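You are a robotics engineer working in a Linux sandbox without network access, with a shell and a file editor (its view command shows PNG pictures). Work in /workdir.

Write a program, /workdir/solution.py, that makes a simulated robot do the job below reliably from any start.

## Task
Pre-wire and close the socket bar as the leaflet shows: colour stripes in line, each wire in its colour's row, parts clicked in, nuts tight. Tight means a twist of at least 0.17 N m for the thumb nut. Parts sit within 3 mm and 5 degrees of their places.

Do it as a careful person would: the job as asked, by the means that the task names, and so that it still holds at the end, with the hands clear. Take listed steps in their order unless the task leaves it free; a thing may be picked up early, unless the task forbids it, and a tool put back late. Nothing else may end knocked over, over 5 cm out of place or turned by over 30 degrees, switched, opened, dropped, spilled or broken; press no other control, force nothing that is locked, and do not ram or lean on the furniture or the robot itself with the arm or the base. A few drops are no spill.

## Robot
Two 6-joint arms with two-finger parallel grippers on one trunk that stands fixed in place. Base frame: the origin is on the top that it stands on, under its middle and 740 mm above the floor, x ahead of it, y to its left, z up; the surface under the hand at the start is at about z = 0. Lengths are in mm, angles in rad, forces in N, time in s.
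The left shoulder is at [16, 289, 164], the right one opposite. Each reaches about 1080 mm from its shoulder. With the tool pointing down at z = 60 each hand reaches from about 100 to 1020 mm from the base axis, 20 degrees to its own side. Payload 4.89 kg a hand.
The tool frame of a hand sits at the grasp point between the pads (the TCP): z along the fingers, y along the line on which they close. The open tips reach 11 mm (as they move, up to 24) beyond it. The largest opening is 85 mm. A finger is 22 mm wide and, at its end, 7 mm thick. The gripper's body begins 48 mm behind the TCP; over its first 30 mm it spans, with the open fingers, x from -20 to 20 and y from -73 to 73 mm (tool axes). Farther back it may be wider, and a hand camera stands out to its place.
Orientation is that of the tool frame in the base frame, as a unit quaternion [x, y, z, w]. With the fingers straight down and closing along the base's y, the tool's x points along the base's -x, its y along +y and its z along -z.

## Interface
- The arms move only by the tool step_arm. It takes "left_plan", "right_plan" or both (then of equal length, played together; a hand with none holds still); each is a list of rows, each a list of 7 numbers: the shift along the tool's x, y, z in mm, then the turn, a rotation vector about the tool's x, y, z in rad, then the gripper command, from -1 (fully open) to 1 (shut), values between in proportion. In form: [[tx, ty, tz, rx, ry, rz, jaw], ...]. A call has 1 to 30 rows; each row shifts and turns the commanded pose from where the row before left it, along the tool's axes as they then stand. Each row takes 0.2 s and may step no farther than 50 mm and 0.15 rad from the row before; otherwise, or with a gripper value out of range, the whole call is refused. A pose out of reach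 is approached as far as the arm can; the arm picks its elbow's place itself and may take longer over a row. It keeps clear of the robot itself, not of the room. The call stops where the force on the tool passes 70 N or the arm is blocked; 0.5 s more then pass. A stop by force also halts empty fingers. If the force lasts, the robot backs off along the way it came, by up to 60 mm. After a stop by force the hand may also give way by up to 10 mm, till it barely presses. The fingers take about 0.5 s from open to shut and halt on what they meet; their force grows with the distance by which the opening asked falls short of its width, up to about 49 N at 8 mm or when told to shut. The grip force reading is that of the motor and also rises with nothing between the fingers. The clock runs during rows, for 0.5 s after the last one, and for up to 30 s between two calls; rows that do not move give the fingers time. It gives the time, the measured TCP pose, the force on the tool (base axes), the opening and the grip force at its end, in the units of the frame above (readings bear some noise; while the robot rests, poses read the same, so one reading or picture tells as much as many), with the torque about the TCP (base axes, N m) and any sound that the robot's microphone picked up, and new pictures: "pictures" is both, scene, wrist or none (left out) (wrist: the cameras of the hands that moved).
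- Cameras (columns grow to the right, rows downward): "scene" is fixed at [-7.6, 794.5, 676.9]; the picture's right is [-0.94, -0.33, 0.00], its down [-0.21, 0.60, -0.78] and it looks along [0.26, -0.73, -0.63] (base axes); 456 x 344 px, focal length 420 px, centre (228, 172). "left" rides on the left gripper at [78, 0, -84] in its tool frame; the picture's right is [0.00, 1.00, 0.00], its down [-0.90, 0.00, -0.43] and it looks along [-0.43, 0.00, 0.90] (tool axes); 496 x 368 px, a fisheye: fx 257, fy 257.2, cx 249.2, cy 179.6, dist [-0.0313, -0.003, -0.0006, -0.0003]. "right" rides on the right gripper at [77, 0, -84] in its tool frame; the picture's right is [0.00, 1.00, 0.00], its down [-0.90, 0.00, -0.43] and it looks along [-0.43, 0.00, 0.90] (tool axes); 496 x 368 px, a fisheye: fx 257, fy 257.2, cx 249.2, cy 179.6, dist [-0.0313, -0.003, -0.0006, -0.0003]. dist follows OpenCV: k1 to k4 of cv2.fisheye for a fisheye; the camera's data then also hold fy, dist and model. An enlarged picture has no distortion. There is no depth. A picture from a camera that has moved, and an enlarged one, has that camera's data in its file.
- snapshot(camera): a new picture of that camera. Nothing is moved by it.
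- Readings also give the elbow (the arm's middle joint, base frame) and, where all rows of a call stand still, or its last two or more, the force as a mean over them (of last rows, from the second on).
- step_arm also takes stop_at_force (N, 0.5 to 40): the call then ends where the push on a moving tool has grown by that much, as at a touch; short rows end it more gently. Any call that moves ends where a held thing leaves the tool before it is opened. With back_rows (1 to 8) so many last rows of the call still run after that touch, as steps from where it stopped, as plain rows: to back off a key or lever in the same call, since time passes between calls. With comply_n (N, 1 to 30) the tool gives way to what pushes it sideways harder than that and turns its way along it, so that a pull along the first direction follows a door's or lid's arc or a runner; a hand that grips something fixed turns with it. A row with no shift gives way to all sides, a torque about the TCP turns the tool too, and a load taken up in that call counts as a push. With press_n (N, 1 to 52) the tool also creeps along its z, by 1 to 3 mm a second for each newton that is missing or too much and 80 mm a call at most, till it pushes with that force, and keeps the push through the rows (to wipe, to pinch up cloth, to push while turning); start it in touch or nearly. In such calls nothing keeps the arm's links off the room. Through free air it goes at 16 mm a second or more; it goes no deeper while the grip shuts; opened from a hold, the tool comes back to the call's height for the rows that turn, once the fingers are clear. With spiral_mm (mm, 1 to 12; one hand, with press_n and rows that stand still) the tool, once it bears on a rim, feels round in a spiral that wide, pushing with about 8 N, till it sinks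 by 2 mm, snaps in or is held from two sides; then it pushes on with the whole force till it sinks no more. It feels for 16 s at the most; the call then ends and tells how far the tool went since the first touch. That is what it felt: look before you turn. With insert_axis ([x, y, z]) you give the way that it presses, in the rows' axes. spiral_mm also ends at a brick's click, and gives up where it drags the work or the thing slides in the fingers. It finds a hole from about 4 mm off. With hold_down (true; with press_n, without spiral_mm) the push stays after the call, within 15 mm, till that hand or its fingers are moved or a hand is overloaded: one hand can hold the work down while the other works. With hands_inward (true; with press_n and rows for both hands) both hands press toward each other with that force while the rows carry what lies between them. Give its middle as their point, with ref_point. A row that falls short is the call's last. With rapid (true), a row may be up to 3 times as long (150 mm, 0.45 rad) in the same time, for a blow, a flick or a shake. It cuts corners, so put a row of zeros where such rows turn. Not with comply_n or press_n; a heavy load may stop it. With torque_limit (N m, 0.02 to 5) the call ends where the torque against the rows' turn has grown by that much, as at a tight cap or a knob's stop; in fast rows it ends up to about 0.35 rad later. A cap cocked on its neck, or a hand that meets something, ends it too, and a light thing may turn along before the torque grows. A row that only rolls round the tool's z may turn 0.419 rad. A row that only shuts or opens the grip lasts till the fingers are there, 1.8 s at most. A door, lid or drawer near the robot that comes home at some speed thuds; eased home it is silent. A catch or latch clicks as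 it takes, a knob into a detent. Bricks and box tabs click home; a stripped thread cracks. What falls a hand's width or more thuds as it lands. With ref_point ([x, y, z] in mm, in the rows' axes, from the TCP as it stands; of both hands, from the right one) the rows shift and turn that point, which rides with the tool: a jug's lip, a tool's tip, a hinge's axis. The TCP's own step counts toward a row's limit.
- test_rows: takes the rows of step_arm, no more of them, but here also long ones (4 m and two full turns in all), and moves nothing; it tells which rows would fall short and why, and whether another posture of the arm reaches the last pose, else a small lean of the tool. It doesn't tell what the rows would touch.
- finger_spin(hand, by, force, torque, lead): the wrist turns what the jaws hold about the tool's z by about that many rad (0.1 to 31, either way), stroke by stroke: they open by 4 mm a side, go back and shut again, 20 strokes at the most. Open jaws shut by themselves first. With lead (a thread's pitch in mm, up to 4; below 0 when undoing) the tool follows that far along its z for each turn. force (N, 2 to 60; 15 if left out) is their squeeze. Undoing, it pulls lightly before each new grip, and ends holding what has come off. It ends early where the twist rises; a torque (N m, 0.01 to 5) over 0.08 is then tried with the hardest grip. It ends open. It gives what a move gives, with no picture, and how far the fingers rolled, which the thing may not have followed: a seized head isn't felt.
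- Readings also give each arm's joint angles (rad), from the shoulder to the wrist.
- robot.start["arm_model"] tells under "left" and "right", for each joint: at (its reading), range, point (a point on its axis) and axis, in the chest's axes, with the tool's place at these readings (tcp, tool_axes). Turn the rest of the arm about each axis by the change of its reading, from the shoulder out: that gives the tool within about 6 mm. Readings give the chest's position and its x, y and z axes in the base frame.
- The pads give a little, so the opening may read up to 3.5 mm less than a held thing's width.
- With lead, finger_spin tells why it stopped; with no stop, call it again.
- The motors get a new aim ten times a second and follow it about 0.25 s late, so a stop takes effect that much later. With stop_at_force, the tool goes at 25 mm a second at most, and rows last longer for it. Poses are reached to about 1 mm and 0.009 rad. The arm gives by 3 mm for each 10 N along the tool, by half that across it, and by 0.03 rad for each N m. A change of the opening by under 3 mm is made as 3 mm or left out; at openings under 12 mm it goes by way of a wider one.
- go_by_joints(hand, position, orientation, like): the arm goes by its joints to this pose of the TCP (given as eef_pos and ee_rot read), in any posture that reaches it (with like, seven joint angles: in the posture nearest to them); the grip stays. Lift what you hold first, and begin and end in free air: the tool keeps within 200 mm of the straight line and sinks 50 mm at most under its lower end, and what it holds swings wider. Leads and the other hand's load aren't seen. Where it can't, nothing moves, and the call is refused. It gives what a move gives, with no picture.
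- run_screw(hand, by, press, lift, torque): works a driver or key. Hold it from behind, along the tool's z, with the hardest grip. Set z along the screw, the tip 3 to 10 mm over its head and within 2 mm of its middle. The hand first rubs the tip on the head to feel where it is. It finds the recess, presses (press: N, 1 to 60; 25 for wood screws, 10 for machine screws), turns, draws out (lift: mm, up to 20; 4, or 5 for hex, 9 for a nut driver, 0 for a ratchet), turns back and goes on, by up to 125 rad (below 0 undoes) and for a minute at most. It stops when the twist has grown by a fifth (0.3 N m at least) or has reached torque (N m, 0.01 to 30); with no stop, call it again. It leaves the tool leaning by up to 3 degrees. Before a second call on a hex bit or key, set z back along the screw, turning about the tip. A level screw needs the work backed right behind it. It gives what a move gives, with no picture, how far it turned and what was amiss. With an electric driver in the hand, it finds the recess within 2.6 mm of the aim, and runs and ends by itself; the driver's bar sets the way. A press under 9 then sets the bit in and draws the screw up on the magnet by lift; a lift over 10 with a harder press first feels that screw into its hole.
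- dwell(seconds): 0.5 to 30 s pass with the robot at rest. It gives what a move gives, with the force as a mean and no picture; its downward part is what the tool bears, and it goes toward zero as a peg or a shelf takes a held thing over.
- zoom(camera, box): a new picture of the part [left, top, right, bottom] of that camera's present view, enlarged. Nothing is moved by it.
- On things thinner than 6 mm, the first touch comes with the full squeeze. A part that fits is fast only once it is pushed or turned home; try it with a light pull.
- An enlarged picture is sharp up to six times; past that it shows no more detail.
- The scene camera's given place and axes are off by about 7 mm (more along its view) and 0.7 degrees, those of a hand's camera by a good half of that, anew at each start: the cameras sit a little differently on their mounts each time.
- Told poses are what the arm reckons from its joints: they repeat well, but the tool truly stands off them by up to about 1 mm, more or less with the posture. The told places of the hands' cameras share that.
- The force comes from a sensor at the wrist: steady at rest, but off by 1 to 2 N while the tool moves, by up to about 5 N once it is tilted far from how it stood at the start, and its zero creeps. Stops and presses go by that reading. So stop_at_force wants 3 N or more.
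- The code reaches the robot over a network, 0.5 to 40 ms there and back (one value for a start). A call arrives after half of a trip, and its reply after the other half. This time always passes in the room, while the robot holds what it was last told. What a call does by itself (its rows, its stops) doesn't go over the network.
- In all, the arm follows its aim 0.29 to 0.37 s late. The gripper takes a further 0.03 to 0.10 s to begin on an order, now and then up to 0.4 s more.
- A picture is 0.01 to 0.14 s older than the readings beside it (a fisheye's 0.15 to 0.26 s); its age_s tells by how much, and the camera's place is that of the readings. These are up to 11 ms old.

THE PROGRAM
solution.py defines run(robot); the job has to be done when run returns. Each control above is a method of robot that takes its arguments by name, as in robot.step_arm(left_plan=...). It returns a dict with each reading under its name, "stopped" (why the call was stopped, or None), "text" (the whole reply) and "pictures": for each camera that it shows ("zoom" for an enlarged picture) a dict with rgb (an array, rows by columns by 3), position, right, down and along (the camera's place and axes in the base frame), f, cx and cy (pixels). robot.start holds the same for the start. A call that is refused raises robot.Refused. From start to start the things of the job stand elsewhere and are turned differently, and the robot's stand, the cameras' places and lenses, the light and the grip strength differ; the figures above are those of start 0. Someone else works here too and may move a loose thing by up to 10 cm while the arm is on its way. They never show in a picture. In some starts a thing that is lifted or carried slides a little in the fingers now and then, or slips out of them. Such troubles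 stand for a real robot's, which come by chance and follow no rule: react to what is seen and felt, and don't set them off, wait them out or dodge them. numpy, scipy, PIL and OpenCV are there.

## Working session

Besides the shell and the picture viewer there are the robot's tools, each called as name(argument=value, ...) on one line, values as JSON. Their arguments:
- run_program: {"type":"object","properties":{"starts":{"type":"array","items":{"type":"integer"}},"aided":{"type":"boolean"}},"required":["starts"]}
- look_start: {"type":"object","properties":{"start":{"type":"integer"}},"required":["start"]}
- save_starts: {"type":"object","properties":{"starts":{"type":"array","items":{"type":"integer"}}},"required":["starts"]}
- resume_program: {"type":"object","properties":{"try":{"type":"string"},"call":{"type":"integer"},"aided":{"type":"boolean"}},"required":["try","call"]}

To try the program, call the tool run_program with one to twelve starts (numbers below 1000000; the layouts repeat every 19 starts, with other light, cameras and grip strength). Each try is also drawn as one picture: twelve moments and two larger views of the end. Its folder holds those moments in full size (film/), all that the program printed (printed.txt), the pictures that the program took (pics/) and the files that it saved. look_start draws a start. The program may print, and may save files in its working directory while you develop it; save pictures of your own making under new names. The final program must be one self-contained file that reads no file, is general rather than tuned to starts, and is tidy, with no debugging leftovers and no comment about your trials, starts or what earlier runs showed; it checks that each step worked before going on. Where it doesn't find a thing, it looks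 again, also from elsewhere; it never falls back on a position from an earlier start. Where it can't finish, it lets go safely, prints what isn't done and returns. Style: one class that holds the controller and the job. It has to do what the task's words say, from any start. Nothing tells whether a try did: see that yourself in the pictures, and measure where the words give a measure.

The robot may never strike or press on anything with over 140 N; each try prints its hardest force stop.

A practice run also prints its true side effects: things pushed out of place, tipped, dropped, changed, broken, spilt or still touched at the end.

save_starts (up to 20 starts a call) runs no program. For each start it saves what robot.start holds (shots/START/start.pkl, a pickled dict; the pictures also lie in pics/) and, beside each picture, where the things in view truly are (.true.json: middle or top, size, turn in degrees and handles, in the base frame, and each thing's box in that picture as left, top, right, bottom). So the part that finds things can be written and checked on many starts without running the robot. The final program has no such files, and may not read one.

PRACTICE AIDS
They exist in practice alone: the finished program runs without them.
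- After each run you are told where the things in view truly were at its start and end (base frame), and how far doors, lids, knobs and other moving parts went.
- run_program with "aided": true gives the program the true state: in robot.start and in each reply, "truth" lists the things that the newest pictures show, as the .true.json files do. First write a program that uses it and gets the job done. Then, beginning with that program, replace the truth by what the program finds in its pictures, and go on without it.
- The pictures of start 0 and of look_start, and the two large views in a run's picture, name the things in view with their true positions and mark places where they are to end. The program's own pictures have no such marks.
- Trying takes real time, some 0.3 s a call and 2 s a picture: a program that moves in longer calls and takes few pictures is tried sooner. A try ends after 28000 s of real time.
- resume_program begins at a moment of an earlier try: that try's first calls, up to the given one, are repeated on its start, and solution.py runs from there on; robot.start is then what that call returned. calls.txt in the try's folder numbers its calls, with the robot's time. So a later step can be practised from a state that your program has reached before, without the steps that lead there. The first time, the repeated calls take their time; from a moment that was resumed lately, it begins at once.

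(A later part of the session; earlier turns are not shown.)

run_program(starts=[300,301,302,303,304,305,306,307,308,309,310,1116])

```text
start 300: the program ran to its end; ended at 1343 s after 622 calls; force stops 0; side effects: none; picture: runs/071_start300/film.png
truly, at the start (base frame, mm): back cover middle [440.0, -10.0, 28.0], turned -89.0 degrees; switch module middle [301.0, 209.0, 21.0], turned 165.0 degrees; socket module middle [234.0, 154.0, 21.0], turned 78.0 degrees; socket module middle [221.0, 364.0, 19.0], turned 137.0 degrees; socket module middle [322.0, 400.0, 13.0], turned 131.0 degrees; green link wire middle [280.0, -232.0, 24.0], turned -90.0 degrees; green link wire middle [280.0, -286.0, 24.0], turned -90.0 degrees; green link wire middle [280.0, -340.0, 24.0], turned -90.0 degrees; blue link wire middle [325.0, -232.0, 24.0], turned -90.0 degrees; blue link wire middle [325.0, -286.0, 24.0], turned -90.0 degrees; blue link wire middle [325.0, -340.0, 24.0], turned -90.0 degrees; red link wire middle [235.0, -232.0, 24.0], turned -90.0 degrees; red link wire middle [235.0, -286.0, 24.0], turned -90.0 degrees; red link wire middle [235.0, -340.0, 24.0], turned -90.0 degrees; red tail wire middle [233.0, -380.0, 45.0], turned -90.0 degrees; green tail wire middle [278.0, -380.0, 45.0], turned -90.0 degrees
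truly, at the end (base frame, mm): back cover middle [301.0, -32.0, 41.0], turned -90.0 degrees; switch module middle [300.0, 41.0, 22.0], turned -90.0 degrees; socket module middle [300.0, -103.0, 22.0], turned -90.0 degrees; socket module middle [300.0, -55.0, 22.0], turned -90.0 degrees; socket module middle [300.0, -7.0, 22.0], turned -90.0 degrees; green link wire middle [300.0, -79.0, 41.0], turned -90.0 degrees; green link wire middle [300.0, -31.0, 41.0], turned -90.0 degrees; green link wire middle [300.0, 17.0, 41.0], turned -90.0 degrees; blue link wire middle [315.0, -79.0, 41.0], turned -90.0 degrees; blue link wire middle [315.0, -31.0, 41.0], turned -90.0 degrees; blue link wire middle [315.0, 17.0, 41.0], turned -90.0 degrees; red link wire middle [285.0, -79.0, 41.0], turned -90.0 degrees; red link wire middle [285.0, -31.0, 41.0], turned -90.0 degrees; red link wire middle [285.0, 17.0, 41.0], turned -90.0 degrees; red tail wire middle [285.0, 53.0, 63.0], turned 45.0 degrees; green tail wire middle [300.0, 53.0, 63.0], turned -90.0 degrees
The socket bar is assembled.

start 301: the program ran to its end; ended at 1296 s after 594 calls; force stops 0; side effects: none; picture: runs/071_start301/film.png
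truly, at the start (base frame, mm): back cover middle [440.0, -10.0, 28.0], turned -89.0 degrees; switch module middle [216.0, 267.0, 21.0], turned -24.0 degrees; socket module middle [202.0, 132.0, 21.0], turned -83.0 degrees; socket module middle [343.0, 203.0, 21.0], turned -34.0 degrees; socket module middle [276.0, 378.0, 16.0], turned 22.0 degrees; green link wire middle [280.0, -232.0, 24.0], turned -90.0 degrees; green link wire middle [280.0, -286.0, 24.0], turned -90.0 degrees; green link wire middle [280.0, -340.0, 24.0], turned -90.0 degrees; blue link wire middle [325.0, -232.0, 24.0], turned -90.0 degrees; blue link wire middle [325.0, -286.0, 24.0], turned -90.0 degrees; blue link wire middle [325.0, -340.0, 24.0], turned -90.0 degrees; red link wire middle [235.0, -232.0, 24.0], turned -90.0 degrees; red link wire middle [235.0, -286.0, 24.0], turned -90.0 degrees; green tail wire middle [278.0, -380.0, 45.0], turned -90.0 degrees; blue tail wire middle [323.0, -380.0, 45.0], turned -90.0 degrees; cable bush middle [472.0, 185.0, 15.0], turned -94.0 degrees
truly, at the end (base frame, mm): back cover middle [301.0, -30.0, 41.0], turned -90.0 degrees; switch module middle [300.0, 42.0, 22.0], turned -90.0 degrees; socket module middle [300.0, -102.0, 22.0], turned -90.0 degrees; socket module middle [300.0, -54.0, 22.0], turned -90.0 degrees; socket module middle [300.0, -6.0, 22.0], turned -90.0 degrees; green link wire middle [300.0, -78.0, 41.0], turned -91.0 degrees; green link wire middle [300.0, -30.0, 41.0], turned -91.0 degrees; green link wire middle [300.0, 18.0, 41.0], turned -91.0 degrees; blue link wire middle [315.0, -78.0, 41.0], turned -90.0 degrees; blue link wire middle [315.0, -30.0, 41.0], turned -90.0 degrees; blue link wire middle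 [315.0, 18.0, 41.0], turned -90.0 degrees; red link wire middle [285.0, -78.0, 41.0], turned -89.0 degrees; red link wire middle [285.0, -30.0, 41.0], turned -90.0 degrees; blue tail wire middle [315.0, 54.0, 63.0], turned -46.0 degrees; cable bush middle [301.0, 54.0, 65.0], turned -90.0 degrees; thumb nut middle [301.0, 92.0, 69.0], turned -105.0 degrees
The socket bar is assembled.

start 302: the program ran to its end; ended at 1364 s after 638 calls; force stops 0; side effects: none; picture: runs/071_start302/film.png
truly, at the start (base frame, mm): back cover middle [440.0, 90.0, 28.0], turned -89.0 degrees; switch module middle [208.0, 401.0, 21.0], turned -127.0 degrees; socket module middle [251.0, 325.0, 21.0], turned 19.0 degrees; socket module middle [321.0, 402.0, 21.0], turned 78.0 degrees; socket module middle [340.0, 319.0, 21.0], turned -113.0 degrees; green link wire middle [280.0, -132.0, 24.0], turned -90.0 degrees; green link wire middle [280.0, -186.0, 24.0], turned -90.0 degrees; green link wire middle [280.0, -240.0, 24.0], turned -90.0 degrees; blue link wire middle [325.0, -132.0, 24.0], turned -90.0 degrees; blue link wire middle [325.0, -186.0, 24.0], turned -90.0 degrees; blue link wire middle [325.0, -240.0, 24.0], turned -90.0 degrees; red link wire middle [235.0, -132.0, 24.0], turned -90.0 degrees; red link wire middle [235.0, -186.0, 24.0], turned -90.0 degrees; red link wire middle [235.0, -240.0, 24.0], turned -90.0 degrees; red tail wire middle [233.0, -280.0, 45.0], turned -90.0 degrees; green tail wire middle [278.0, -280.0, 45.0], turned -90.0 degrees
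truly, at the end (base frame, mm): back cover middle [300.0, 71.0, 41.0], turned -90.0 degrees; switch module middle [299.0, 142.0, 22.0], turned -90.0 degrees; socket module middle [300.0, 46.0, 22.0], turned -90.0 degrees; socket module middle [300.0, 94.0, 22.0], turned -90.0 degrees; socket module middle [300.0, -2.0, 22.0], turned -90.0 degrees; green link wire middle [300.0, 22.0, 41.0], turned -90.0 degrees; green link wire middle [300.0, 70.0, 41.0], turned -90.0 degrees; green link wire middle [300.0, 118.0, 41.0], turned -90.0 degrees; blue link wire middle [315.0, 22.0, 41.0], turned -90.0 degrees; blue link wire middle [315.0, 70.0, 41.0], turned -90.0 degrees; blue link wire middle [315.0, 118.0, 41.0], turned -90.0 degrees; red link wire middle [285.0, 22.0, 41.0], turned -90.0 degrees; red link wire middle [285.0, 70.0, 41.0], turned -90.0 degrees; red link wire middle [285.0, 118.0, 41.0], turned -90.0 degrees; red tail wire middle [284.0, 154.0, 63.0], turned -45.0 degrees; green tail wire middle [299.0, 154.0, 63.0], turned -45.0 degrees
The socket bar is assembled.

start 303: the program ran to its end; ended at 1468 s after 695 calls; force stops 0; side effects: none; picture: runs/071_start303/film.png
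truly, at the start (base frame, mm): back cover middle [376.0, -19.0, 28.0], turned -90.0 degrees; switch module middle [205.0, 284.0, 21.0], turned -60.0 degrees; socket module middle [218.0, 139.0, 21.0], turned 177.0 degrees; socket module middle [335.0, 290.0, 21.0], turned -89.0 degrees; socket module middle [252.0, 394.0, 13.0], turned -85.0 degrees; green link wire middle [280.0, -232.0, 24.0], turned -90.0 degrees; green link wire middle [280.0, -286.0, 24.0], turned -90.0 degrees; green link wire middle [280.0, -340.0, 24.0], turned -90.0 degrees; blue link wire middle [325.0, -232.0, 24.0], turned -90.0 degrees; blue link wire middle [325.0, -286.0, 24.0], turned -90.0 degrees; blue link wire middle [325.0, -340.0, 24.0], turned -90.0 degrees; red link wire middle [235.0, -232.0, 24.0], turned -90.0 degrees; red link wire middle [235.0, -286.0, 24.0], turned -90.0 degrees; red link wire middle [235.0, -340.0, 24.0], turned -90.0 degrees; red tail wire middle [233.0, -380.0, 45.0], turned -90.0 degrees; green tail wire middle [278.0, -380.0, 45.0], turned -90.0 degrees
truly, at the end (base frame, mm): back cover middle [302.0, -30.0, 41.0], turned -90.0 degrees; switch module middle [301.0, 42.0, 22.0], turned -90.0 degrees; socket module middle [301.0, -102.0, 22.0], turned -90.0 degrees; socket module middle [301.0, -54.0, 22.0], turned -90.0 degrees; socket module middle [301.0, -6.0, 22.0], turned -90.0 degrees; green link wire middle [301.0, -78.0, 41.0], turned -89.0 degrees; green link wire middle [301.0, -30.0, 41.0], turned -90.0 degrees; green link wire middle [301.0, 18.0, 41.0], turned -90.0 degrees; blue link wire middle [316.0, -78.0, 41.0], turned -90.0 degrees; blue link wire middle [316.0, -30.0, 41.0], turned -90.0 degrees; blue link wire middle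 [316.0, 18.0, 41.0], turned -90.0 degrees; red link wire middle [286.0, -78.0, 41.0], turned -90.0 degrees; red link wire middle [286.0, -30.0, 41.0], turned -90.0 degrees; red link wire middle [286.0, 18.0, 41.0], turned -90.0 degrees; red tail wire middle [286.0, 54.0, 63.0], turned 45.0 degrees; green tail wire middle [301.0, 54.0, 63.0], turned -90.0 degrees
The socket bar is assembled.

start 304: the program ran to its end; ended at 1326 s after 614 calls; force stops 0; side effects: none; picture: runs/071_start304/film.png
truly, at the start (base frame, mm): back cover middle [469.0, 19.0, 28.0], turned -87.0 degrees; switch module middle [216.0, 264.0, 21.0], turned 23.0 degrees; socket module middle [199.0, 77.0, 21.0], turned 88.0 degrees; socket module middle [324.0, 246.0, 21.0], turned -41.0 degrees; socket module middle [206.0, 388.0, 13.0], turned -147.0 degrees; green link wire middle [280.0, -232.0, 24.0], turned -90.0 degrees; green link wire middle [280.0, -286.0, 24.0], turned -90.0 degrees; green link wire middle [280.0, -340.0, 24.0], turned -90.0 degrees; blue link wire middle [325.0, -232.0, 24.0], turned -90.0 degrees; blue link wire middle [325.0, -286.0, 24.0], turned -90.0 degrees; blue link wire middle [325.0, -340.0, 24.0], turned -90.0 degrees; red link wire middle [235.0, -232.0, 24.0], turned -90.0 degrees; red link wire middle [235.0, -286.0, 24.0], turned -90.0 degrees; red link wire middle [235.0, -340.0, 24.0], turned -90.0 degrees; red tail wire middle [233.0, -380.0, 45.0], turned -90.0 degrees; green tail wire middle [278.0, -380.0, 45.0], turned -90.0 degrees
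truly, at the end (base frame, mm): back cover middle [300.0, -31.0, 41.0], turned -90.0 degrees; switch module middle [299.0, 41.0, 22.0], turned -90.0 degrees; socket module middle [300.0, -103.0, 22.0], turned -90.0 degrees; socket module middle [300.0, -55.0, 22.0], turned -90.0 degrees; socket module middle [299.0, -7.0, 22.0], turned -90.0 degrees; green link wire middle [300.0, -79.0, 41.0], turned -90.0 degrees; green link wire middle [299.0, -31.0, 41.0], turned -90.0 degrees; green link wire middle [299.0, 17.0, 41.0], turned -90.0 degrees; blue link wire middle [315.0, -79.0, 41.0], turned -90.0 degrees; blue link wire middle [314.0, -31.0, 41.0], turned -90.0 degrees; blue link wire middle [314.0, 17.0, 41.0], turned -90.0 degrees; red link wire middle [285.0, -79.0, 41.0], turned -90.0 degrees; red link wire middle [284.0, -31.0, 41.0], turned -90.0 degrees; red link wire middle [284.0, 17.0, 41.0], turned -90.0 degrees; red tail wire middle [284.0, 53.0, 63.0], turned 45.0 degrees; green tail wire middle [299.0, 53.0, 63.0], turned -91.0 degrees
The socket bar is assembled.

start 305: the program ran to its end; ended at 1398 s after 674 calls; force stops 0; side effects: none; picture: runs/071_start305/film.png
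truly, at the start (base frame, mm): back cover middle [440.0, -110.0, 28.0], turned -89.0 degrees; switch module middle [230.0, 13.0, 21.0], turned -180.0 degrees; socket module middle [248.0, 172.0, 21.0], turned -72.0 degrees; socket module middle [141.0, 270.0, 13.0], turned -42.0 degrees; socket module middle [346.0, 49.0, 21.0], turned -171.0 degrees; green link wire middle [280.0, -332.0, 24.0], turned -90.0 degrees; green link wire middle [280.0, -386.0, 24.0], turned -90.0 degrees; green link wire middle [280.0, -440.0, 24.0], turned -90.0 degrees; blue link wire middle [325.0, -332.0, 24.0], turned -90.0 degrees; blue link wire middle [325.0, -386.0, 24.0], turned -90.0 degrees; blue link wire middle [325.0, -440.0, 24.0], turned -90.0 degrees; red link wire middle [235.0, -332.0, 24.0], turned -90.0 degrees; red link wire middle [235.0, -386.0, 24.0], turned -90.0 degrees; red link wire middle [235.0, -440.0, 24.0], turned -90.0 degrees; red tail wire middle [233.0, -480.0, 45.0], turned -90.0 degrees; green tail wire middle [278.0, -480.0, 45.0], turned -90.0 degrees
truly, at the end (base frame, mm): back cover middle [300.0, -131.0, 41.0], turned -90.0 degrees; switch module middle [300.0, -59.0, 22.0], turned -90.0 degrees; socket module middle [300.0, -155.0, 22.0], turned -90.0 degrees; socket module middle [300.0, -107.0, 22.0], turned -90.0 degrees; socket module middle [300.0, -203.0, 22.0], turned -90.0 degrees; green link wire middle [300.0, -179.0, 41.0], turned -90.0 degrees; green link wire middle [300.0, -131.0, 41.0], turned -90.0 degrees; green link wire middle [300.0, -83.0, 41.0], turned -90.0 degrees; blue link wire middle [315.0, -179.0, 41.0], turned -90.0 degrees; blue link wire middle [315.0, -131.0, 41.0], turned -90.0 degrees; blue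 link wire middle [315.0, -83.0, 41.0], turned -90.0 degrees; red link wire middle [285.0, -179.0, 41.0], turned -90.0 degrees; red link wire middle [285.0, -131.0, 41.0], turned -89.0 degrees; red link wire middle [285.0, -83.0, 41.0], turned -90.0 degrees; green tail wire middle [300.0, -47.0, 63.0], turned -45.0 degrees; blue tail wire middle [315.0, -47.0, 63.0], turned -44.0 degrees
The socket bar is assembled.

start 306: the program ran to its end; ended at 1384 s after 631 calls; force stops 0; side effects: none; picture: runs/071_start306/film.png
truly, at the start (base frame, mm): back cover middle [390.0, 40.0, 28.0], turned -89.0 degrees; switch module middle [257.0, 221.0, 21.0], turned 0.0 degrees; socket module middle [179.0, 34.0, 21.0], turned -161.0 degrees; socket module middle [184.0, 409.0, 19.0], turned 13.0 degrees; socket module middle [270.0, 342.0, 21.0], turned 55.0 degrees; green link wire middle [231.0, -182.0, 24.0], turned -90.0 degrees; green link wire middle [231.0, -236.0, 24.0], turned -90.0 degrees; green link wire middle [231.0, -290.0, 24.0], turned -90.0 degrees; blue link wire middle [276.0, -182.0, 24.0], turned -90.0 degrees; blue link wire middle [276.0, -236.0, 24.0], turned -90.0 degrees; blue link wire middle [276.0, -290.0, 24.0], turned -90.0 degrees; red link wire middle [186.0, -182.0, 24.0], turned -90.0 degrees; red link wire middle [186.0, -236.0, 24.0], turned -90.0 degrees; red link wire middle [186.0, -290.0, 24.0], turned -90.0 degrees; red tail wire middle [183.0, -330.0, 45.0], turned -90.0 degrees; green tail wire middle [228.0, -331.0, 45.0], turned -90.0 degrees
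truly, at the end (base frame, mm): back cover middle [251.0, 21.0, 41.0], turned -90.0 degrees; switch module middle [251.0, 93.0, 22.0], turned -90.0 degrees; socket module middle [251.0, -3.0, 22.0], turned -90.0 degrees; green link wire middle [251.0, -27.0, 41.0], turned -90.0 degrees; green link wire middle [251.0, 21.0, 41.0], turned -90.0 degrees; green link wire middle [251.0, 69.0, 41.0], turned -90.0 degrees; blue link wire middle [266.0, -27.0, 41.0], turned -90.0 degrees; blue link wire middle [266.0, 21.0, 41.0], turned -90.0 degrees; blue link wire middle [266.0, 69.0, 41.0], turned -90.0 degrees; blue tail wire middle [266.0, 105.0, 63.0], turned -45.0 degrees; cable bush middle [251.0, 105.0, 65.0], turned -90.0 degrees; thumb nut middle [250.0, 143.0, 69.0], turned -6.0 degrees; thumb nut middle [251.0, -101.0, 69.0], turned 129.0 degrees; socket bar frame middle [251.0, 21.0, 41.0], turned -90.0 degrees
The socket bar is assembled.

start 307: the program ran to its end; ended at 1487 s after 694 calls; force stops 0; side effects: none; picture: runs/071_start307/film.png
truly, at the start (base frame, mm): back cover middle [390.0, 40.0, 28.0], turned -89.0 degrees; switch module middle [186.0, 212.0, 21.0], turned -144.0 degrees; socket module middle [158.0, 9.0, 21.0], turned 21.0 degrees; socket module middle [298.0, 387.0, 21.0], turned 61.0 degrees; socket module middle [222.0, 414.0, 18.0], turned 168.0 degrees; green link wire middle [230.0, -182.0, 24.0], turned -90.0 degrees; green link wire middle [230.0, -236.0, 24.0], turned -90.0 degrees; green link wire middle [230.0, -290.0, 24.0], turned -90.0 degrees; blue link wire middle [275.0, -182.0, 24.0], turned -90.0 degrees; blue link wire middle [275.0, -236.0, 24.0], turned -90.0 degrees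; blue link wire middle [275.0, -290.0, 24.0], turned -90.0 degrees; red link wire middle [185.0, -182.0, 24.0], turned -90.0 degrees; red link wire middle [185.0, -236.0, 24.0], turned -90.0 degrees; red link wire middle [185.0, -290.0, 24.0], turned -90.0 degrees; red tail wire middle [183.0, -330.0, 45.0], turned -90.0 degrees; green tail wire middle [228.0, -330.0, 45.0], turned -90.0 degrees
truly, at the end (base frame, mm): back cover middle [250.0, 19.0, 41.0], turned -90.0 degrees; socket module middle [250.0, -4.0, 22.0], turned -89.0 degrees; cable bush middle [250.0, 103.0, 65.0], turned 90.0 degrees; thumb nut middle [249.0, 142.0, 69.0], turned 43.0 degrees; thumb nut middle [250.0, -102.0, 69.0], turned -30.0 degrees; socket bar frame middle [250.0, 20.0, 41.0], turned -90.0 degrees
The socket bar is assembled.

start 308: the program ran to its end; ended at 1307 s after 608 calls; force stops 0; side effects: none; picture: runs/071_start308/film.png
truly, at the start (base frame, mm): back cover middle [440.0, 90.0, 28.0], turned -89.0 degrees; switch module middle [201.0, 374.0, 21.0], turned -86.0 degrees; socket module middle [261.0, 284.0, 21.0], turned -143.0 degrees; socket module middle [308.0, 434.0, 21.0], turned -45.0 degrees; socket module middle [336.0, 261.0, 21.0], turned 167.0 degrees; green link wire middle [280.0, -132.0, 24.0], turned -90.0 degrees; green link wire middle [280.0, -186.0, 24.0], turned -90.0 degrees; green link wire middle [280.0, -240.0, 24.0], turned -90.0 degrees; blue link wire middle [325.0, -132.0, 24.0], turned -90.0 degrees; blue link wire middle [325.0, -186.0, 24.0], turned -90.0 degrees; blue link wire middle [325.0, -240.0, 24.0], turned -90.0 degrees; red link wire middle [235.0, -132.0, 24.0], turned -90.0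 degrees; red link wire middle [235.0, -186.0, 24.0], turned -90.0 degrees; red link wire middle [235.0, -240.0, 24.0], turned -90.0 degrees; green tail wire middle [278.0, -280.0, 45.0], turned -90.0 degrees; blue tail wire middle [323.0, -280.0, 45.0], turned -90.0 degrees
truly, at the end (base frame, mm): back cover middle [300.0, 71.0, 41.0], turned -90.0 degrees; switch module middle [301.0, 142.0, 22.0], turned -90.0 degrees; socket module middle [300.0, 46.0, 22.0], turned -90.0 degrees; socket module middle [300.0, 94.0, 22.0], turned -90.0 degrees; socket module middle [300.0, -2.0, 22.0], turned -90.0 degrees; green link wire middle [300.0, 22.0, 41.0], turned -90.0 degrees; green link wire middle [300.0, 70.0, 41.0], turned -91.0 degrees; green link wire middle [300.0, 118.0, 41.0], turned -90.0 degrees; blue link wire middle [315.0, 22.0, 41.0], turned -91.0 degrees; blue link wire middle [315.0, 70.0, 41.0], turned -90.0 degrees; blue link wire middle [315.0, 118.0, 41.0], turned -90.0 degrees; red link wire middle [285.0, 22.0, 41.0], turned -91.0 degrees; red link wire middle [285.0, 70.0, 41.0], turned -91.0 degrees; red link wire middle [285.0, 118.0, 41.0], turned -90.0 degrees; green tail wire middle [301.0, 154.0, 63.0], turned -45.0 degrees; blue tail wire middle [316.0, 154.0, 63.0], turned -45.0 degrees
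The socket bar is assembled.

start 309: the program ran to its end; ended at 1389 s after 642 calls; force stops 0; side effects: none; picture: runs/071_start309/film.png
truly, at the start (base frame, mm): back cover middle [390.0, 140.0, 28.0], turned -89.0 degrees; switch module middle [200.0, 440.0, 21.0], turned -88.0 degrees; socket module middle [211.0, 340.0, 21.0], turned -57.0 degrees; socket module middle [221.0, 516.0, 18.0], turned 60.0 degrees; socket module middle [304.0, 456.0, 21.0], turned 62.0 degrees; green link wire middle [230.0, -82.0, 24.0], turned -90.0 degrees; green link wire middle [230.0, -136.0, 24.0], turned -90.0 degrees; green link wire middle [230.0, -190.0, 24.0], turned -90.0 degrees; blue link wire middle [275.0, -82.0, 24.0], turned -90.0 degrees; blue link wire middle [275.0, -136.0, 24.0], turned -90.0 degrees; blue link wire middle [275.0, -190.0, 24.0], turned -90.0 degrees; red link wire middle [185.0, -82.0, 24.0], turned -90.0 degrees; red link wire middle [185.0, -136.0, 24.0], turned -90.0 degrees; red link wire middle [185.0, -190.0, 24.0], turned -90.0 degrees; red tail wire middle [183.0, -230.0, 45.0], turned -90.0 degrees; green tail wire middle [228.0, -230.0, 45.0], turned -90.0 degrees
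truly, at the end (base frame, mm): back cover middle [250.0, 121.0, 41.0], turned -90.0 degrees; switch module middle [250.0, 193.0, 22.0], turned -90.0 degrees; socket module middle [250.0, 49.0, 22.0], turned -90.0 degrees; socket module middle [250.0, 145.0, 22.0], turned -90.0 degrees; socket module middle [250.0, 97.0, 22.0], turned -89.0 degrees; green link wire middle [250.0, 73.0, 41.0], turned -89.0 degrees; blue link wire middle [265.0, 73.0, 41.0], turned -90.0 degrees; blue tail wire middle [265.0, 205.0, 63.0], turned -44.0 degrees; cable bush middle [250.0, 205.0, 65.0], turned 90.0 degrees; thumb nut middle [249.0, 243.0, 69.0], turned 18.0 degrees; thumb nut middle [251.0, -1.0, 69.0], turned -78.0 degrees; socket bar frame middle [250.0, 121.0, 41.0], turned -90.0 degrees; socket bar leaflet middle [572.0, 168.0, 133.0], turned -90.0 degrees; socket bar board middle [295.0, 120.0, 9.0], turned -90.0 degrees
The socket bar is assembled.

start 310: the program ran to its end; ended at 1346 s after 625 calls; force stops 0; side effects: none; picture: runs/071_start310/film.png
truly, at the start (base frame, mm): back cover middle [409.0, -50.0, 28.0], turned -89.0 degrees; switch module middle [241.0, 464.0, 21.0], turned 105.0 degrees; socket module middle [227.0, 216.0, 21.0], turned -4.0 degrees; socket module middle [273.0, 542.0, 13.0], turned -48.0 degrees; socket module middle [335.0, 355.0, 21.0], turned -86.0 degrees; green link wire middle [280.0, -82.0, 24.0], turned -90.0 degrees; green link wire middle [280.0, -136.0, 24.0], turned -90.0 degrees; green link wire middle [280.0, -190.0, 24.0], turned -90.0 degrees; blue link wire middle [325.0, -82.0, 24.0], turned -90.0 degrees; blue link wire middle [325.0, -136.0, 24.0], turned -90.0 degrees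; blue link wire middle [325.0, -190.0, 24.0], turned -90.0 degrees; red link wire middle [235.0, -82.0, 24.0], turned -90.0 degrees; red link wire middle [235.0, -136.0, 24.0], turned -90.0 degrees; red link wire middle [235.0, -190.0, 24.0], turned -90.0 degrees; red tail wire middle [233.0, -230.0, 45.0], turned -90.0 degrees; green tail wire middle [278.0, -230.0, 45.0], turned -90.0 degrees
truly, at the end (base frame, mm): back cover middle [300.0, 119.0, 41.0], turned -89.0 degrees; switch module middle [300.0, 192.0, 22.0], turned -90.0 degrees; socket module middle [301.0, 48.0, 22.0], turned -89.0 degrees; socket module middle [300.0, 144.0, 22.0], turned -90.0 degrees; socket module middle [300.0, 96.0, 22.0], turned -90.0 degrees; green link wire middle [300.0, 72.0, 41.0], turned -90.0 degrees; green link wire middle [300.0, 120.0, 41.0], turned -90.0 degrees; green link wire middle [300.0, 168.0, 41.0], turned -90.0 degrees; blue link wire middle [315.0, 72.0, 41.0], turned -90.0 degrees; blue link wire middle [315.0, 120.0, 41.0], turned -90.0 degrees; blue link wire middle [315.0, 168.0, 41.0], turned -90.0 degrees; red link wire middle [285.0, 71.0, 41.0], turned -90.0 degrees; red link wire middle [285.0, 119.0, 41.0], turned -90.0 degrees; red link wire middle [285.0, 167.0, 41.0], turned -90.0 degrees; red tail wire middle [285.0, 203.0, 63.0], turned -47.0 degrees; green tail wire middle [300.0, 204.0, 63.0], turned -44.0 degrees
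The socket bar is assembled.

start 1116: the program ran to its end; ended at 1256 s after 586 calls; force stops 0; side effects: none; picture: runs/071_start1116/film.png
truly, at the start (base frame, mm): back cover middle [440.0, 90.0, 28.0], turned -89.0 degrees; switch module middle [284.0, 378.0, 21.0], turned 23.0 degrees; socket module middle [211.0, 395.0, 21.0], turned 16.0 degrees; socket module middle [357.0, 409.0, 21.0], turned -13.0 degrees; socket module middle [330.0, 265.0, 21.0], turned -111.0 degrees; green link wire middle [280.0, -132.0, 24.0], turned -90.0 degrees; green link wire middle [280.0, -186.0, 24.0], turned -90.0 degrees; green link wire middle [280.0, -240.0, 24.0], turned -90.0 degrees; blue link wire middle [325.0, -132.0, 24.0], turned -90.0 degrees; blue link wire middle [325.0, -186.0, 24.0], turned -90.0 degrees; blue link wire middle [325.0, -240.0, 24.0], turned -90.0 degrees; red link wire middle [235.0, -132.0, 24.0], turned -90.0 degrees; red link wire middle [235.0, -186.0, 24.0], turned -90.0 degrees; red link wire middle [235.0, -240.0, 24.0], turned -90.0 degrees; red tail wire middle [233.0, -280.0, 45.0], turned -90.0 degrees; green tail wire middle [278.0, -280.0, 45.0], turned -90.0 degrees
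truly, at the end (base frame, mm): back cover middle [300.0, 69.0, 41.0], turned -90.0 degrees; switch module middle [300.0, 141.0, 22.0], turned -90.0 degrees; socket module middle [301.0, 45.0, 22.0], turned -90.0 degrees; socket module middle [300.0, 93.0, 22.0], turned -90.0 degrees; socket module middle [301.0, -3.0, 22.0], turned -90.0 degrees; green link wire middle [301.0, 21.0, 41.0], turned -90.0 degrees; green link wire middle [301.0, 69.0, 41.0], turned -90.0 degrees; green link wire middle [300.0, 117.0, 41.0], turned -90.0 degrees; blue link wire middle [316.0, 21.0, 41.0], turned -90.0 degrees; blue link wire middle [316.0, 69.0, 41.0], turned -89.0 degrees; blue link wire middle [315.0, 117.0, 41.0], turned -89.0 degrees; red link wire middle [286.0, 21.0, 41.0], turned -89.0 degrees; red link wire middle [286.0, 69.0, 41.0], turned -90.0 degrees; cable bush middle [299.0, 153.0, 65.0], turned 90.0 degrees; thumb nut middle [300.0, 191.0, 69.0], turned -107.0 degrees; thumb nut middle [301.0, -53.0, 69.0], turned -113.0 degrees
The socket bar is assembled.
```

```bash
cd /workdir && ls runs | tail -15 && cp -r src /tmp/src_71 && for d in runs/071*; do echo $d $(grep -c pop $d/log.txt) $(tail -1 $d/printed.txt | cut -c1-150); done; python3 dev/an.py 71 130 14 | head -200
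```

```text
070_start1116
070_start115
070_start287
071_start1116
071_start300
071_start301
071_start302
071_start303
071_start304
071_start305
071_start306
071_start307
071_start308
071_start309
071_start310
runs/071_start1116 0 The socket bar is assembled.
runs/071_start300 0 The socket bar is assembled.
runs/071_start301 0 The socket bar is assembled.
runs/071_start302 0 The socket bar is assembled.
runs/071_start303 0 The socket bar is assembled.
runs/071_start304 0 The socket bar is assembled.
runs/071_start305 0 The socket bar is assembled.
runs/071_start306 0 The socket bar is assembled.
runs/071_start307 0 The socket bar is assembled.
runs/071_start308 0 The socket bar is assembled.
runs/071_start309 0 The socket bar is assembled.
runs/071_start310 0 The socket bar is assembled.
## 300 layout 15
  spirals 1
  2/129 inspect socket module [225.23 370.71 18.28] r[0. 0.] yaw -40.62 0.73 d 7.96
  2/138 examine socket module [221.88 367.35 31.28] r[-8.58 -8.32] yaw -42.77 misfit -1 share 0.98 from [220.65 369.11 11.59]
  2/153 held [-0.51 -0.53 3.62] r[-0.03 0.23] yaw 0.08 1.0
  2/154 entry [-1.08 0.04] [-0.22 -0.06 -0.18]
  10/320 plan green link left last False cost 11.74 w 3.3 lean 0.03 0.0 roll 0 
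  10/325 plan green link left last False cost 11.8 w 3.3 lean 0.04 0.0 roll 0 
  13/424 entry [1.02 0.24] [-0.15 -0.17 -0.2 ]
  16/496 entry [ 1.05 -0.18] [-0.09 -0.06 0.04]
  17/529 released 1.84 clicked False
  17/532 pressed -0.21 1
  18/540 inspect thumb nut [ 505.16 -345.26 15.66] r[0. 0.] yaw -46.87 0.42 d 0.95
  ... 17
  18/564 examine thumb nut [ 509.18 -344.86 16.53] r[ 1.34 -41.05] yaw 178.35 misfit 0.02 share 0.84 from [ 504.13 -344.54 10.77]
  18/564 plan thumb nut right last True cost 4.79 w 24.8 lean 0.72 0.0 roll 0 
  18/576 bar [ 0.15 -2.87 -0.23] r[0. 0.] yaw 0.00 0.87
## 301 layout 16
  1/103 inspect socket module [275.34 384.59 17.29] r[0. 0.] yaw -157.91 0.79 d 7.99
  1/112 examine socket module [276.32 380.4 28.82] r[7.94 0.05] yaw -158.18 misfit -1 share 0.99 from [276.82 381.99 11.7 ]
  10/317 plan green link left last False cost 11.28 w 3.3 lean 0.0 0.0 roll 0 
  10/322 plan green link left last False cost 11.47 w 3.3 lean 0.04 0.0 roll 0 
  13/420 entry [ 1.41 -0.22] [-0.01 -0.12 -0.02]
  15/463 held [-0.03 -0.1 -0.01] r[ 0. -0.1] yaw -0.01 0.53
  17/525 released 0.84 clicked False
  17/528 pressed -0.3 1
## 302 layout 17
  spirals 1
  0/82 plan switch module right last False cost 5.04 w 45 lean 0.0 0.0 roll 0 
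  2/156 held [ 0.02 -0.61 2.16] r[-0.04 0.02] yaw 0.01 0.99
  3/176 RETRY the socket module is not between the fingers
  3/183 inspect socket module [342.56 318.37 34.23] r[0. 0.] yaw 65.08 0.09 d 1.47
  3/192 examine socket module [272.81 320.87 11.97] r[-66.39 44.34] yaw 83.54 misfit 2.17 share 0.0 from [341.55 318.75 22.23]
  3/192 RETRY the socket module is not where it was
  3/197 strays [251.61 319.63 19.96]
  3/206 examine socket module [252.49 318.84 35.01] r[0. 0.] yaw 68.38 misfit -1 share 0.93 from [251.61 319.63 19.96]
  10/359 plan green link right last False cost 11.97 w 3.3 lean 0.04 0.0 roll 0 
  17/569 released 1.82 clicked False
  17/572 pressed 0.56 1
  17/573 #573 932s step l [301.0, 154.1, 96.4] y-57.2 t0.5 F[-0.5, -0.7, 0.7] o40.0 g0.0 stopped in row 1 (left hand): the held thing left 
## 303 layout 18
  spirals 4
  2/142 held [ 0.52 -0.17 3.39] r[ 0.02 -0.16] yaw -0.22 0.97
  3/162 #162 252s step r [227.1, 64.2, 100.2] y21.8 t0.1 F[-0.1, -0.1, 0.5] o0.0 g29.7 stopped in row 5 (right hand): the held thing left 
  3/162 RETRY the socket module slipped out of the fingers
  3/167 strays [221.35 113.64 19.89]
  3/176 examine socket module [221.35 113. 34.87] r[0. 0.] yaw 5.80 misfit -1 share 0.9 from [221.35 113.64 19.89]
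  3/189 #189 298s step r [319.5, -118.6, 125.8] y90.1 t0.4 F[-0.3, -0.2, 0.3] o0.0 g32.3 stopped in row 5 (right hand): the held thing lef
  3/189 RETRY the socket module slipped out of the fingers
  3/194 strays [ 313.79 -143.81 31.29]
  3/203 examine socket module [ 300.27 -143.45 46.44] r[-90.63 -0.16] yaw 97.89 misfit 0.05 share 0.79 from [ 313.79 -143.81 31.29]
  3/206 plan socket module right last False cost 12.01 w 45 lean 0.8 0.79 roll 0.12 
  3/210 locate socket module [ 301.89 -142.33 43.65] r[-89.89 0.1 ] yaw 97.72 0.89 d 3.42 misfit 0.15
  ... 28
  18/613 plan thumb nut left last False cost 10.14 w 24.8 lean 0.14 0.52 roll 0 
  18/651 spiral [-1. 0.15 6.86] False [-0.07, 0.04, -0.02]
  19/684 spiral [-0.42 0.17 6.99] False [0.05, -0.1, -0.05]
## 304 layout 0
  spirals 2
  4/205 entry [-1.21 0. ] [-0.11 0.25 0.02]
  10/320 plan green link left last False cost 11.57 w 3.3 lean 0.01 0.0 roll 0 
  10/325 plan green link left last False cost 11.69 w 3.3 lean 0.04 0.0 roll 0 
  16/500 spiral [-0.39 0.34 5.72] False [0.45, 0.04, 0.08]
  16/515 held [ 0.64 -0.11 4.05] r[-0. 0.22] yaw 0.35 0.85
  17/545 released 1.49 clicked False
  17/548 pressed -0.75 1
  18/570 held [ 0.39 -0.36 -3.48] r[-0.01 -0.11] yaw 0.00 0.94
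## 305 layout 1
  spirals 1
  1/118 held [-0.62 -0.39 7.68] r[0.04 0.26] yaw -0.21 0.98
  5/221 held [-0.01 -0.3 9.17] r[0.02 0.03] yaw 0.09 0.85
  10/318 plan green link left last False cost 11.51 w 3.3 lean 0.02 0.0 roll 0 
  10/323 plan green link left last False cost 11.62 w 3.3 lean 0.04 0.0 roll 0 
  10/354 held [ 0.07 0.01 -0.3 ] r[-0.09 -0.18] yaw 19.96 1.0
  17/567 released -0.09 clicked False
  17/571 pressed -1.04 1
  17/572 #572 897s step r [298.0, -46.3, 93.9] y56.6 t0.3 F[0.6, -0.1, 0.3] o40.4 g0.0 stopped in row 1 (right hand): the held thing left t
  18/593 held [ 0.01 -0.72 -2.6 ] r[0. 0.02] yaw -0.01 1.0
  19/617 RETRY the thumb nut is not between the fingers
  19/624 inspect thumb nut [ 441.45 -377.3 22.92] r[0. 0.] yaw -130.88 0.09 d 0.35
  ... 15
  19/633 RETRY the thumb nut is not where it was
  19/638 strays [ 417.91 -282.7 16.03]
  19/647 examine thumb nut [ 418.27 -283.81 23.07] r[0. 0.] yaw 68.60 misfit 0.0 share 0.93 from [ 417.91 -282.7 16.03]
## 306 layout 2
  spirals 5
  1/105 inspect socket module [179.55 421.09 18.88] r[0. 0.] yaw -166.17 0.47 d 7.51
  1/114 examine socket module [183.4 413.8 31.37] r[15.11 -3.56] yaw -166.66 misfit -1 share 0.99 from [183.41 417.93 11.48]
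  1/115 plan socket module right last False cost 9.64 w 45 lean 0.32 0.26 roll 0.24 
  1/125 held [-0.09 0.05 -7.4 ] r[-0.01 0. ] yaw 0.01 0.34
  1/135 inspect socket module [ 387.9 -243.45 50.7 ] r[0. 0.] yaw 0.15 0.28 d 5.89
  1/144 examine socket module [ 372.24 -240.06 33.8 ] r[0. 0.] yaw 0.04 misfit -1 share 0.83 from [ 390.09 -240.36 33.14]
  10/349 plan green link left last False cost 11.37 w 3.3 lean 0.04 0.0 roll 0 
  10/354 plan green link left last False cost 11.68 w 3.3 lean 0.1 0.0 roll 0 
  14/477 spiral [0.28 2.66 0.01] False [-0.25, 0.05, -0.04]
  17/560 released 1.58 clicked False
  17/563 pressed 0.29 1
  19/614 bar [ 0.24 -3.16 0.17] r[0. 0.] yaw -0.01 0.85
  19/614 guide [1.01 1.08 0. ] r[0. 0.] yaw 0.00 0.57
  19/620 spiral [-2.11 -0.62 7.25] False [-0.12, 0.01, -0.02]
## 307 layout 3
  spirals 2
  1/104 inspect socket module [220.64 426.69 14.64] r[0. 0.] yaw -16.58 0.48 d 11.8
  1/113 examine socket module [222.71 416.71 30.85] r[-12.89 -2.94] yaw -12.34 misfit -1 share 1.0 from [221.96 420.34 11.5 ]
  1/116 plan socket module right last False cost 6.8 w 45 lean 0.13 0.13 roll 0.12 
  10/342 plan green link left last False cost 11.32 w 3.3 lean 0.0 0.0 roll 0 
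  10/347 plan green link left last False cost 11.52 w 3.3 lean 0.04 0.0 roll 0 
  11/401 held [ 0.11 -0.03 0.2 ] r[-0.02 -0.1 ] yaw 17.37 1.0
  11/424 held [ 0.09 -0.13 -0.68] r[0.01 0.03] yaw -16.50 1.0
  13/495 spiral [1.52 1. 0.78] False [-0.11, 0.38, -0.02]
  16/553 locate back cover [389.42 40.4 49.89] r[0. 0.] yaw 91.00 0.11 d 0.05 misfit 3.5
  16/553 RETRY the back cover is not where it was
  16/558 strays
  ... 17
  17/626 pressed -0.24 1
  17/627 #627 1050s step l [250.0, 105.9, 94.6] y-57.2 t0.3 F[0.6, -0.5, 0.1] o40.7 g0.2 stopped in row 1 (left hand): the held thing left 
  19/683 spiral [-0.47 2.16 7.71] False [-0.01, 0.04, -0.01]
## 308 layout 4
  spirals 2
  0/72 plan switch module right last False cost 5.52 w 45 lean 0.13 0.13 roll 0 
  2/134 locate socket module [261.73 284.35 34.66] r[0. 0.] yaw 37.21 0.08 d 0.0 misfit 2.78
  2/134 RETRY the socket module is not where it was
  2/139 strays [293.48 361.54 19.72]
  2/148 examine socket module [293.43 360.61 34.86] r[0. 0.] yaw 36.29 misfit -1 share 0.84 from [293.48 361.54 19.72]
  10/327 plan green link right last False cost 11.86 w 3.3 lean 0.01 0.0 roll 0 
  10/332 plan green link right last False cost 11.98 w 3.3 lean 0.04 0.0 roll 0 
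  17/538 released 0.44 clicked False
  17/542 pressed -0.75 1
  17/543 #543 878s step l [299.4, 155.3, 94.6] y-56.6 t0.4 F[-0.8, 0.0, -0.5] o40.0 g0.1 stopped in row 1 (left hand): the held thing left 
## 309 layout 5
  spirals 6
  0/74 plan switch module right last False cost 6.56 w 45 lean 0.26 0.26 roll 0 
  0/80 plan switch module right last False cost 6.22 w 45 lean 0.13 0.13 roll 0 
  0/86 #86 156s step r [202.8, 440.9, 50.4] y-177.7 t7.2 F[0.2, -0.1, -0.1] o56.1 g0.1 {'stop_at_force': 10} right hand out of reach, app
  0/86 RETRY a finger met something beside the switch module
  0/88 plan switch module right last False cost 6.56 w 45 lean 0.26 0.26 roll 0 
  1/137 plan socket module left last False cost 9.97 w 45 lean 0.52 0.52 roll 0 
  1/142 inspect socket module [216.24 524.45 23.87] r[0. 0.] yaw -117.65 0.45 d 2.8
  1/157 examine socket module [221.37 519.73 31.25] r[ 5.6 -9.31] yaw -120.27 misfit -1 share 0.9 from [218.81 523.7 11.67]
  1/157 plan socket module left last True cost 9.96 w 45 lean 0.44 0.26 roll 0 
  5/268 held [-0.07 0.66 -0.92] r[ 0.08 -0.03] yaw -1.14 0.98
  6/290 held [-0.04 0.51 -0.01] r[ 0.1 -0.01] yaw -1.10 0.99
  ... 18
  17/572 released 2.69 clicked False
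  17/576 pressed -0.04 1
  17/577 #577 965s step l [250.2, 203.8, 94.8] y-57.4 t0.3 F[1.0, -1.9, 1.0] o39.9 g0.1 stopped in row 1 (left hand): the held thing left t
## 310 layout 6
  spirals 2
  0/94 #94 150s step r [242.9, 461.7, 102.3] y-75.3 t7.6 F[-0.6, 1.1, 0.0] o0.0 g18.4 stopped in row 4 (right hand): the held thing left 
  0/94 RETRY the switch module slipped out of the fingers
  0/99 strays [240.46 465.46 19.95]
  0/108 examine switch module [240.81 463.88 34.46] r[0. 0.] yaw -73.53 misfit -1 share 1.0 from [240.46 465.46 19.95]
  10/345 plan green link left last False cost 11.44 w 3.3 lean 0.01 0.0 roll 0 
  10/350 plan green link left last False cost 11.6 w 3.3 lean 0.04 0.0 roll 0 
  17/553 released 1.22 clicked False
  17/557 pressed -3.22 1
  17/558 #558 897s step l [298.4, 203.8, 94.2] y-57.0 t0.2 F[-0.5, -0.1, 1.4] o41.2 g0.1 stopped in row 1 (left hand): the held thing left 
  18/583 spiral [0.59 0.01 6.54] False [0.23, 0.06, -0.05]
## 1116 layout 14
  spirals 3
  10/307 plan green link right last False cost 11.23 w 3.3 lean 0.01 0.0 roll 0 
  10/312 plan green link right last False cost 11.37 w 3.3 lean 0.04 0.0 roll 0 
  17/517 released 1.13 clicked False
  17/520 pressed -0.42 1
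```

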